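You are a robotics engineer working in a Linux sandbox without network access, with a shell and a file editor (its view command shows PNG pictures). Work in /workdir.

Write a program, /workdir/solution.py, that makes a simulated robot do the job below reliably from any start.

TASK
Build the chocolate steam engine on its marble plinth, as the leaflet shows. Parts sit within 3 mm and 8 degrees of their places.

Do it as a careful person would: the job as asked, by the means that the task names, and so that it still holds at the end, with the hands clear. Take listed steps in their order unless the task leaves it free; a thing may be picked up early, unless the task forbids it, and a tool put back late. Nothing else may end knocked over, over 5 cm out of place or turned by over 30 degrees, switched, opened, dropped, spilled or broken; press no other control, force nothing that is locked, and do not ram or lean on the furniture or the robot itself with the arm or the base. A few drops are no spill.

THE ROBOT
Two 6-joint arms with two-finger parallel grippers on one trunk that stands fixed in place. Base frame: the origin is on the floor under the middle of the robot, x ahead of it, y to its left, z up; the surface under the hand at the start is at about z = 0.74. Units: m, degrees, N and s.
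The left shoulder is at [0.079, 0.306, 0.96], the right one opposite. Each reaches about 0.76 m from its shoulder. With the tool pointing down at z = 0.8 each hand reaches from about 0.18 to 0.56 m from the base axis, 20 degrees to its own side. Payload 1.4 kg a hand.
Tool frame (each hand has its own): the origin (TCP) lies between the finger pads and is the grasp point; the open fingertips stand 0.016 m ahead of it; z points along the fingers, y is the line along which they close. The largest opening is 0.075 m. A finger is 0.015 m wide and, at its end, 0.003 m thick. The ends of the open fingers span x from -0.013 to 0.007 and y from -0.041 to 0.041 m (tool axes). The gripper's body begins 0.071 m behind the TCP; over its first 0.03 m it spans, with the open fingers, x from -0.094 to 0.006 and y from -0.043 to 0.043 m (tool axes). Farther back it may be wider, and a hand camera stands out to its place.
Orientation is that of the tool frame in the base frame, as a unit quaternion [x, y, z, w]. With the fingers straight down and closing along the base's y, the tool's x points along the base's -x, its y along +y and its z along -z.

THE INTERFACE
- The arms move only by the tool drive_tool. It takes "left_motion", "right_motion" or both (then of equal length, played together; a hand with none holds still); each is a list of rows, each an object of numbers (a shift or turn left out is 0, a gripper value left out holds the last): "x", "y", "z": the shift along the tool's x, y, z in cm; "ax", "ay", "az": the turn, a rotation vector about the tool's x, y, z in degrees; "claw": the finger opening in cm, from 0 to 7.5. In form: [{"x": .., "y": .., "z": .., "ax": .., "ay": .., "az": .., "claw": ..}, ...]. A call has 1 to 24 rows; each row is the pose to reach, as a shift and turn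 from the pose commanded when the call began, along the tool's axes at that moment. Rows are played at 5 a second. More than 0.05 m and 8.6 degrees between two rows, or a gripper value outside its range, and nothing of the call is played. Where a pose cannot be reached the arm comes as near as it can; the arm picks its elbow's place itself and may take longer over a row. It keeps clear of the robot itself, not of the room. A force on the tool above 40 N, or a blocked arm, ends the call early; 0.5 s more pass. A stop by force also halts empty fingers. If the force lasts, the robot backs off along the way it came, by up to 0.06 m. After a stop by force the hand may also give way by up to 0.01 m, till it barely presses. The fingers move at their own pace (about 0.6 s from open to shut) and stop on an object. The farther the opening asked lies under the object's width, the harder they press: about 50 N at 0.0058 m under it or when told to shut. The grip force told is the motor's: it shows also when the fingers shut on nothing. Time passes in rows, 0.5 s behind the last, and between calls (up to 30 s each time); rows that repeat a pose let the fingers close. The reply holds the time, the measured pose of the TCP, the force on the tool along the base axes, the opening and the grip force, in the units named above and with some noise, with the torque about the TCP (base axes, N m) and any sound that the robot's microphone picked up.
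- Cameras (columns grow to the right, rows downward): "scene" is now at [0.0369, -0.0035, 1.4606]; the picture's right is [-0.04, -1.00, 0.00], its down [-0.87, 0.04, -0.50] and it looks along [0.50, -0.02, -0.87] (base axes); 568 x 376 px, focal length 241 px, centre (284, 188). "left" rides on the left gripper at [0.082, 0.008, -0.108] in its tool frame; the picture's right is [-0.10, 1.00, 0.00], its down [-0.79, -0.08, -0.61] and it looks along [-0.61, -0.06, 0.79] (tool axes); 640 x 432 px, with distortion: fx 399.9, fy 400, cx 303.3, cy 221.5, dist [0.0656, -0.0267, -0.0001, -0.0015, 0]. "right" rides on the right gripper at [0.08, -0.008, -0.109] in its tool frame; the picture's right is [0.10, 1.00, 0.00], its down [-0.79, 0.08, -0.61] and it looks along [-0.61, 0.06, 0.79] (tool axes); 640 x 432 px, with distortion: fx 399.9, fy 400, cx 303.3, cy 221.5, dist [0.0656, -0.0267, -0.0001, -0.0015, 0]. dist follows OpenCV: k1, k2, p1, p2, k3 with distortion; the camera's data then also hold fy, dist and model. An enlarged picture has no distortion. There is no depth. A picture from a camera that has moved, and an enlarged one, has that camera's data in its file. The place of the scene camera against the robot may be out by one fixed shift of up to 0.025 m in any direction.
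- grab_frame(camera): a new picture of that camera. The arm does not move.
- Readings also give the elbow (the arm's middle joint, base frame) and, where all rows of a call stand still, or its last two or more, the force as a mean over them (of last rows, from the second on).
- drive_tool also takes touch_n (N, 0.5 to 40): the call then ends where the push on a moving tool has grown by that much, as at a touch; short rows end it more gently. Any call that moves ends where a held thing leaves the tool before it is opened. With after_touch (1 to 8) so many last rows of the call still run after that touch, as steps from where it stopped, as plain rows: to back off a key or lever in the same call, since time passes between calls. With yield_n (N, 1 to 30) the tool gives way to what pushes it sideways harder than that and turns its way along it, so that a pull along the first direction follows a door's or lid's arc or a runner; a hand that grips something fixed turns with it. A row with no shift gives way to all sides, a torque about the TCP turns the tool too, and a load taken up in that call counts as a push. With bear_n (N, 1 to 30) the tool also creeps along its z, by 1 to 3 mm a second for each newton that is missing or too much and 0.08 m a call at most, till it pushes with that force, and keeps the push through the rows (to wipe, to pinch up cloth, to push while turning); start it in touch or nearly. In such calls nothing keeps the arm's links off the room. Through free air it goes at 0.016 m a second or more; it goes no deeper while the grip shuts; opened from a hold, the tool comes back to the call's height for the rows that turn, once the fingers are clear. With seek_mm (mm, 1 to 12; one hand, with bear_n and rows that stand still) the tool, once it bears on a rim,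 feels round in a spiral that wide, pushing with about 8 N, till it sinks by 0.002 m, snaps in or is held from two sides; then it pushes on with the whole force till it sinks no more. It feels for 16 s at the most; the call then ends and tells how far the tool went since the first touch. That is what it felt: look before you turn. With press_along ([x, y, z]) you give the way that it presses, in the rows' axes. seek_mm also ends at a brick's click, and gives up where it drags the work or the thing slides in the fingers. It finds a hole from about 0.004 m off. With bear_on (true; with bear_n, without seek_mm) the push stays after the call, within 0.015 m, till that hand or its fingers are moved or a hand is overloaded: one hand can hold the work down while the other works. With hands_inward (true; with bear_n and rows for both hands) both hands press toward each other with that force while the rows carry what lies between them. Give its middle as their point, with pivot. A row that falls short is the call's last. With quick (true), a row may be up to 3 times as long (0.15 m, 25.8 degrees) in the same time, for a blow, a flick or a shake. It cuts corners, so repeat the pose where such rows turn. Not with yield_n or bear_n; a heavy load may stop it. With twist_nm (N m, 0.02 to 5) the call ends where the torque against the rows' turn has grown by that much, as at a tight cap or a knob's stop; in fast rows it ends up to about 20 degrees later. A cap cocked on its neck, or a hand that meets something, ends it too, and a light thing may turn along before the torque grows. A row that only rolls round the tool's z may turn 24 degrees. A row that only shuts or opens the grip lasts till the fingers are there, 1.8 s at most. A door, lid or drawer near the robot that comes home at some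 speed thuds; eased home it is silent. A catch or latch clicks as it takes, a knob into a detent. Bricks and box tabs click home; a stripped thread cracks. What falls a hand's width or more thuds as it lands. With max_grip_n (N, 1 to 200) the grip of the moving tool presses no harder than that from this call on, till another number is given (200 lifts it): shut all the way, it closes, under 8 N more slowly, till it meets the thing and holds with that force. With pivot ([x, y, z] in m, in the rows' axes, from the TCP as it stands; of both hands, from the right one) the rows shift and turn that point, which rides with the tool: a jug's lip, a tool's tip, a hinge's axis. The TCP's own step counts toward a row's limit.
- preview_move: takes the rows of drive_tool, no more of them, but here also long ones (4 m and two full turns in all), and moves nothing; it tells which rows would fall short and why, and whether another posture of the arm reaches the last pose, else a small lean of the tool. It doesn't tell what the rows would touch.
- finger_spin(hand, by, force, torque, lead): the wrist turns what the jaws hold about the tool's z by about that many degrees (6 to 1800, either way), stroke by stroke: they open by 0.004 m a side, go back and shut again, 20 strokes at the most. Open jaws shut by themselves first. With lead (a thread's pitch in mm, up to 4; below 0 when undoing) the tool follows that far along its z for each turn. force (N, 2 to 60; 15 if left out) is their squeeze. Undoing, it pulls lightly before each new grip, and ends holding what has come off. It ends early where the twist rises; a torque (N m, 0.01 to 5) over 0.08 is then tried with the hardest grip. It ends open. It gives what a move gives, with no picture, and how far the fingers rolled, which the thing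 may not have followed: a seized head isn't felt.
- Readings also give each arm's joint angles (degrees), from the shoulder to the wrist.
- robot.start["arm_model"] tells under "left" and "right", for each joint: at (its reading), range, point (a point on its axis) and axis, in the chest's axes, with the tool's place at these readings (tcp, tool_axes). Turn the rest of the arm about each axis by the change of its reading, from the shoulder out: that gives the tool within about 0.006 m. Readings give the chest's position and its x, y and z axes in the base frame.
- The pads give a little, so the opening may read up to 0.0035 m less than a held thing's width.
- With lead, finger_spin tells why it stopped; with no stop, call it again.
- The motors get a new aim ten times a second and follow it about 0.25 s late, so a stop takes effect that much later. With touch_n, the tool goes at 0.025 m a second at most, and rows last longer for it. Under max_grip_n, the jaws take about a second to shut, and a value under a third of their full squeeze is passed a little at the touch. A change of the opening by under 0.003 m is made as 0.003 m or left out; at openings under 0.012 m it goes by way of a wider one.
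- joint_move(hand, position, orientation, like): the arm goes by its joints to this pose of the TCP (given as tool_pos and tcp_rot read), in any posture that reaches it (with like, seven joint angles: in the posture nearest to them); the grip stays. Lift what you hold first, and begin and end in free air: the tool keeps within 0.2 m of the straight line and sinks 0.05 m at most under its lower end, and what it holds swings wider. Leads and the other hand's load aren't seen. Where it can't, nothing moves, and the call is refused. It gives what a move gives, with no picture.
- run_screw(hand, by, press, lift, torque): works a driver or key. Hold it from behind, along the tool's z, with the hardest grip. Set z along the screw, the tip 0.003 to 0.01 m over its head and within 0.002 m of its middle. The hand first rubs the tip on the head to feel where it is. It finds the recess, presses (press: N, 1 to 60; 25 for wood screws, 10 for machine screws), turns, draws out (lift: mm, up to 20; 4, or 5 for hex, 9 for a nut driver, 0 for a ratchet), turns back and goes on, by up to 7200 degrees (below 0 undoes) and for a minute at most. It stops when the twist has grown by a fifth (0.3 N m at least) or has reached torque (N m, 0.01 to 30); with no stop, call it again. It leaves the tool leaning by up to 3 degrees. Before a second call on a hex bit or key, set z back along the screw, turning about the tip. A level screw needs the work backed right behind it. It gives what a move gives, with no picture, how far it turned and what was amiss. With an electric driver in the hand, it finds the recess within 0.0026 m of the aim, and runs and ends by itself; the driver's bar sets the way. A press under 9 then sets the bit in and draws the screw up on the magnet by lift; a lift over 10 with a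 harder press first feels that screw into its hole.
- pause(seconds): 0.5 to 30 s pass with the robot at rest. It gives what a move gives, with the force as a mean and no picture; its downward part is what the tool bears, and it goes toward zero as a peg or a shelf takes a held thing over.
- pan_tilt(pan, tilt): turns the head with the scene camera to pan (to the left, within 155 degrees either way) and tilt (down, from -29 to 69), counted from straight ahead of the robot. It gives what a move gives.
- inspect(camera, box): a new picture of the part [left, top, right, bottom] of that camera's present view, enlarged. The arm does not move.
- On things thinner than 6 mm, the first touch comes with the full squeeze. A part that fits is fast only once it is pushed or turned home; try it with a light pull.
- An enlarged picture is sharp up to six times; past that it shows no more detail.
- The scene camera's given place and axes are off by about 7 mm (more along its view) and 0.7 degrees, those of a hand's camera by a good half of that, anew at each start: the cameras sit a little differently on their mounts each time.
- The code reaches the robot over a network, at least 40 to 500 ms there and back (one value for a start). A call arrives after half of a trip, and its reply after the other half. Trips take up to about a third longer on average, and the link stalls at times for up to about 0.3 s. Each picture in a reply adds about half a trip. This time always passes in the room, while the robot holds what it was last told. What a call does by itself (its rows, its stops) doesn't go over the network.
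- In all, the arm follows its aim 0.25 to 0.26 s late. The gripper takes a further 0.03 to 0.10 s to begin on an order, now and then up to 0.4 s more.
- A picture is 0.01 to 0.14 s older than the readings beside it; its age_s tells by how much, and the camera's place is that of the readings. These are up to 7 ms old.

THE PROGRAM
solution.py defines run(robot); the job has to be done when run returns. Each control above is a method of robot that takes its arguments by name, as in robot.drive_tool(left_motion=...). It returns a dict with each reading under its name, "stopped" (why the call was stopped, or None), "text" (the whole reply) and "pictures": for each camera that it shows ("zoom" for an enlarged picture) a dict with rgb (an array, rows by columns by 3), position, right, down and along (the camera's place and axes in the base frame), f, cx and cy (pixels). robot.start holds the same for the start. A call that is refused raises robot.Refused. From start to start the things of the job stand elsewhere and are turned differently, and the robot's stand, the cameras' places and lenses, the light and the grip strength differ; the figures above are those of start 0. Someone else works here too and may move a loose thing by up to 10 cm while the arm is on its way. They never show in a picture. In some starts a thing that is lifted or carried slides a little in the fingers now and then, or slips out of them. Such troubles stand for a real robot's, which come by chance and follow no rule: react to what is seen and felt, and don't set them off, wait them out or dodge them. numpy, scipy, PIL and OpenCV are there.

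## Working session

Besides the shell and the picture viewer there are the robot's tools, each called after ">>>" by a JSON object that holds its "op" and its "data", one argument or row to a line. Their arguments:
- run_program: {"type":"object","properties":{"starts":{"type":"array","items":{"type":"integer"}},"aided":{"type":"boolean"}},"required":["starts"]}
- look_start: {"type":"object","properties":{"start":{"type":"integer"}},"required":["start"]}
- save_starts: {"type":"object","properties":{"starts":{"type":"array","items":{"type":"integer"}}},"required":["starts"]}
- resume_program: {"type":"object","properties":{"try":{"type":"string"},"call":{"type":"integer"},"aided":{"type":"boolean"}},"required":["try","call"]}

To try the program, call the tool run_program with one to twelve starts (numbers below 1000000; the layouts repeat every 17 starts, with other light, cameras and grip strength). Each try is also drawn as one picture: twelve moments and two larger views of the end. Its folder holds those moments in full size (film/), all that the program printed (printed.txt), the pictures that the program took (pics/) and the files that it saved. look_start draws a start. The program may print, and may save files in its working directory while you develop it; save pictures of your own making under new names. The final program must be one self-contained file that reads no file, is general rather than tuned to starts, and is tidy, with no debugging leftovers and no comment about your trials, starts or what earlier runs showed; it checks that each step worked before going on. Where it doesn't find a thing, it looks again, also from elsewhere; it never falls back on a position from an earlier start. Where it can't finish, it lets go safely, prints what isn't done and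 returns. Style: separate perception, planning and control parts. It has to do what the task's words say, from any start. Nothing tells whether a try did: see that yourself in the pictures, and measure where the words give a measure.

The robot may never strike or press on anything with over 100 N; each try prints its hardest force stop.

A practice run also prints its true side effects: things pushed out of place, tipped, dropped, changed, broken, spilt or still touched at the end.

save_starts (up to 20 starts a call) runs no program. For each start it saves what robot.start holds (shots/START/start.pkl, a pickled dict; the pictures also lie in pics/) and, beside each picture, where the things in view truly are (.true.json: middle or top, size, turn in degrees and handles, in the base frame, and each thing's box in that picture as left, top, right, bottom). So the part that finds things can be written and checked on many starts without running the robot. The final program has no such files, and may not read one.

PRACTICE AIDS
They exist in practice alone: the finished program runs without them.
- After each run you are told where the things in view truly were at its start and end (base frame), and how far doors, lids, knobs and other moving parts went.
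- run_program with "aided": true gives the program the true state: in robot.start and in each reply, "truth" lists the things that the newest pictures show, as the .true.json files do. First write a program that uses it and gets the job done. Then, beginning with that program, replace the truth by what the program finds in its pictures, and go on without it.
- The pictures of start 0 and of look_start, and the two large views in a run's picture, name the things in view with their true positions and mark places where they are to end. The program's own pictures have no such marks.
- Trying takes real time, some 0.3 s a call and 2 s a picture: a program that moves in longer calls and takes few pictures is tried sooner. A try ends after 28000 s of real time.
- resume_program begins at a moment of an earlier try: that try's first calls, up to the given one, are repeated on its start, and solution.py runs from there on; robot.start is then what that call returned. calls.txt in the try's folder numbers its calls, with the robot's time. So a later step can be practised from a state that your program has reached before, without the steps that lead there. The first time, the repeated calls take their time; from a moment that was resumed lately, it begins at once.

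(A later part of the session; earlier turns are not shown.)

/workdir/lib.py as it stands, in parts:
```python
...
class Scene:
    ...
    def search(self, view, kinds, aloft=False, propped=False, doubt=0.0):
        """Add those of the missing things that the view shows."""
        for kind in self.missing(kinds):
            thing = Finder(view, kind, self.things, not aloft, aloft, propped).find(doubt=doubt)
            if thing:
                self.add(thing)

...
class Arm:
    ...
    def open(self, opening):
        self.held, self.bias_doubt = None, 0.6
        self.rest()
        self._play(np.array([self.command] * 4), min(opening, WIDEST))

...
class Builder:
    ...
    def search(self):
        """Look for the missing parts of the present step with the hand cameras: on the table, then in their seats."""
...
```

View /workdir/tmp/b.png

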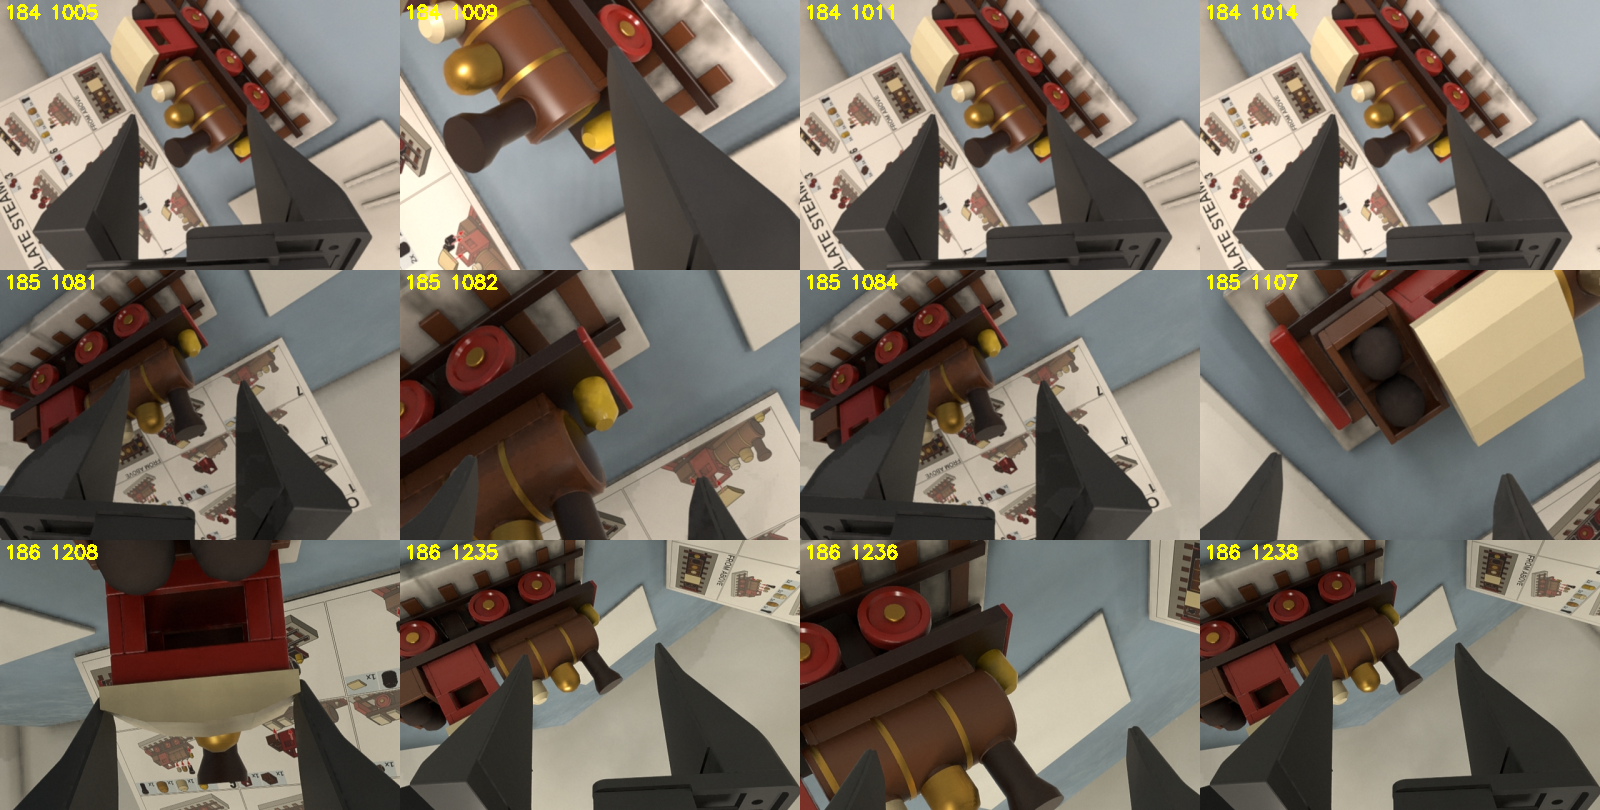

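```bash
cd /workdir && cat > tmp/v.py <<'E'
import glob,re,numpy as np
np.set_printoptions(precision=2,suppress=True)
rows=[]
for f in sorted(glob.glob('runs/04[0-7]*/log.txt')+glob.glob('runs/07[23]*/log.txt')):
    V=[]
    for l in open(f):
        if 'LOWERED' in l or 'INSPECT' in l or 'OPEN' in l: V=[]; fresh='OPEN' in l
        m=re.search(r'verdict truffle (\S+) \((\S+), (\d+)\) \[(.*)\]',l)
        if m and float(m[1])>0: V.append((float(m[1]),float(m[2]),int(m[3]),*np.array(m[4].split(),float)[:2]))
        m=re.search(r'LEFT TRUE truffle \[(.*)\] t(\d+) believed \[(.*)\]',l)
        if m:
            t,b=np.array(m[1].split(),float),np.array(m[3].split(),float)
            if V and fresh and abs(t[2])<1 and np.linalg.norm(t)<5:
                v=np.array(V); mean=v[:,0]@v[:,3:]/v[:,0].sum()
                rows.append([len(V),*t[:2],*b[:2],*mean]); print(f[5:17],len(V),t[:2],'bel',b[:2],'mean',mean,v[:,3:].tolist())
            V=[]; fresh=False
r=np.array(rows)
for name,s in (('all',r[:,0]>0),('multi',r[:,0]>1)):
    x=r[s]; print(name,len(x),'true',np.sqrt((x[:,1:3]**2).mean(0)),'belief err',np.sqrt(((x[:,3:5]-x[:,1:3])**2).mean(0)),'mean err',np.sqrt(((x[:,5:7]-x[:,1:3])**2).mean(0)),
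      'slope belief',(x[:,3:5]*x[:,1:3]).sum(0)/(x[:,3:5]**2).sum(0),'slope mean',(x[:,5:7]*x[:,1:3]).sum(0)/(x[:,5:7]**2).sum(0))
E
python3 tmp/v.py | cut -c1-150; grep -B3 -A14 "STRAIGHTEN truffle" runs/064_start128/log.txt | grep -E "STRAIGHTEN|SLIDE|TROUBLE|CLOSE|STOP" | head; grep -E "TROUBLE|END|CRASH" runs/064_start128/log.txt | cut -c1-110 | tail -14
```

```text
040_start25/ 2 [-3.1 -0.6] bel [-2.  -0.3] mean [-1.96 -0.14] [[-1.9, 0.1], [-2.0, -0.3]]
040_start25/ 2 [ 1.2 -0.7] bel [ 2.2 -0.3] mean [ 2.15 -0.11] [[2.1, 0.1], [2.2, -0.3]]
040_start25/ 2 [-0.9  0.1] bel [-1.1  0.2] mean [-1.16  0.14] [[-1.4, -0.1], [-1.1, 0.2]]
041_start31/ 1 [ 3.1 -1.6] bel [ 2.8 -0.6] mean [ 2.8 -0.6] [[2.8, -0.6]]
041_start31/ 2 [ 2.  -0.7] bel [ 1.8 -0.8] mean [ 1.58 -0.8 ] [[1.4, -0.8], [1.8, -0.8]]
041_start31/ 2 [-2.4 -1.3] bel [-2.4 -0.9] mean [-1.55 -1.13] [[-0.6, -1.4], [-2.4, -0.9]]
042_start24/ 1 [ 1.6 -1.4] bel [ 1.4 -1.2] mean [ 1.3 -1.2] [[1.3, -1.2]]
042_start24/ 3 [0.4 0.8] bel [0.9 0.5] mean [0.91 0.41] [[1.0, 0.4], [0.6, 0.2], [0.9, 0.5]]
042_start31/ 2 [-1.7 -0.9] bel [-1.5 -0.8] mean [-1.68 -0.84] [[-1.9, -0.9], [-1.5, -0.8]]
042_start31/ 1 [ 2.6 -1.3] bel [ 2.3 -0.6] mean [ 1.2 -0.4] [[1.2, -0.4]]
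042_start31/ 1 [-0.2 -0.3] bel [0.7 0.8] mean [1.  0.7] [[1.0, 0.7]]
042_start31/ 2 [-1.9  0.1] bel [-1.2  0.2] mean [-1.6 -0.1] [[-2.0, -0.4], [-1.2, 0.2]]
042_start35/ 2 [-1.9  0.7] bel [-2.9  1.1] mean [-1.59  1.52] [[-1.4, 1.6], [-2.1, 1.3]]
042_start35/ 1 [-1.  -0.2] bel [-0.1  0.9] mean [-0.6  0.6] [[-0.6, 0.6]]
042_start35/ 1 [-2.   1.2] bel [-0.1  0.8] mean [-0.5  1.6] [[-0.5, 1.6]]
042_start57/ 2 [-1.5 -1.9] bel [-1.3 -1.2] mean [-1.3  -1.65] [[-1.3, -1.7], [-1.3, -1.6]]
042_start57/ 2 [-2.1 -1.5] bel [-1.1 -0.3] mean [-1.62 -1.49] [[-1.8, -1.9], [-1.1, -0.3]]
042_start60/ 2 [-1.  -1.2] bel [-0.7 -1.2] mean [-1.04 -1.27] [[-1.5, -1.1], [-0.7, -1.4]]
042_start60/ 2 [-0.   0.2] bel [-0.4  0.8] mean [-0.68  0.43] [[-0.5, 0.3], [-0.9, 0.6]]
042_start61/ 3 [0.3 0.4] bel [-0.6  0.4] mean [-0.42  0.24] [[-0.3, 0.2], [-0.4, 0.2], [-0.6, 0.4]]
046_start38/ 1 [-0.3  2. ] bel [0.5 0.3] mean [0.  0.4] [[0.0, 0.4]]
046_start38/ 2 [-0.2 -1.2] bel [-0.4 -1.2] mean [-0.35 -0.98] [[-0.3, -0.5], [-0.4, -1.5]]
046_start55/ 2 [-0.6  1.6] bel [-0.8  1.2] mean [-1.09  1.68] [[-1.5, 1.5], [-0.8, 1.8]]
046_start57/ 2 [1.  1.3] bel [2. 1.] mean [2.05 1.  ] [[2.1, 1.0], [2.0, 1.0]]
046_start57/ 2 [-0.2  0.7] bel [ 0.6 -0. ] mean [ 0.66 -0.06] [[0.7, -0.1], [0.6, -0.0]]
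046_start62/ 2 [-0.4 -0.7] bel [ 0.8 -0.3] mean [ 0.56 -0.3 ] [[0.3, -0.3], [0.8, -0.3]]
046_start63/ 2 [-0.2 -0.2] bel [-0.  -0.4] mean [ 0.13 -0.27] [[0.2, -0.2], [-0.0, -0.4]]
046_start63/ 2 [0.1 1.3] bel [0.2 1. ] mean [0.06 0.83] [[-0.3, 0.4], [0.2, 1.0]]
046_start64/ 2 [0.7 1.3] bel [0.6 0.7] mean [0.73 0.78] [[0.9, 0.9], [0.6, 0.7]]
046_start64/ 2 [-0.6 -0.2] bel [-0.1  0.2] mean [-0.06  0.2 ] [[-0.0, 0.2], [-0.1, 0.2]]
046_start71/ 2 [ 0.3 -1.2] bel [-0.2 -0.8] mean [-0.51 -0.76] [[-1.0, -0.7], [-0.2, -0.8]]
046_start71/ 2 [0.7 1.2] bel [0.7 0.5] mean [0.55 0.2 ] [[0.5, 0.1], [0.7, 0.5]]
046_start90/ 2 [ 0.7 -1.7] bel [ 0.2 -0.9] mean [-0.02 -0.9 ] [[-0.1, -0.9], [0.2, -0.9]]
046_start90/ 2 [ 0.4 -0.3] bel [ 0.2 -0.2] mean [ 0.35 -0.35] [[0.4, -0.4], [0.3, -0.3]]
046_start90/ 3 [0.6 1.3] bel [-0.1  1.2] mean [0.17 1.3 ] [[0.3, 1.3], [0.4, 1.3], [-0.1, 1.3]]
047_start55/ 2 [ 3.6 -0.9] bel [ 2.3 -0.6] mean [ 2.39 -0.65] [[2.5, -0.7], [2.3, -0.6]]
047_start55/ 2 [-1.  -0.2] bel [-1.  -0.9] mean [-0.74 -0.73] [[-0.4, -0.5], [-1.0, -0.9]]
073_start143 1 [0.  0.1] bel [-1.4  1.1] mean [ 0.6 -0.6] [[0.6, -0.6]]
all 38 true [1.47 1.06] belief err [0.73 0.62] mean err [0.68 0.56] slope belief [0.96 1.11] slope mean [1.07 1.04]
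multi 30 true [1.39 1.02] belief err [0.64 0.46] mean err [0.61 0.42] slope belief [0.96 1.2 ] slope mean [1.04 1.07]
[ 976] STRAIGHTEN truffle [-1.7 1.8 -0.] 2.5
[ 986] SLIDE truffle left cost 8.7 w20+10 (474,184,851) 10v yaw-129
[1012] TROUBLE the engine is not where it was
[1198] STRAIGHTEN truffle [2.1 1.3 -0.] 2.5
[1207] SLIDE truffle left cost 5.3 w20+10 (478,182,852) 0v yaw-159
[1219] TROUBLE the left arm doesn't get where it should
[1012] TROUBLE the engine is not where it was
[1067] TROUBLE the truffle doesn't sit in its place
[1088] TROUBLE the roof doesn't sit in its place
[1147] TROUBLE the truffle is out of reach
[1219] TROUBLE the left arm doesn't get where it should
[1260] TROUBLE the cab doesn't sit in its place
[1403] TROUBLE the truffle is out of reach
[1446] TROUBLE the truffle is out of reach
[1492] TROUBLE the truffle is out of reach
[1534] TROUBLE the truffle is out of reach
[1575] TROUBLE the truffle is out of reach
[1606] TROUBLE the truffle is not where it was
[1607] END open ['truffle', 'roof'] cpu 942
```

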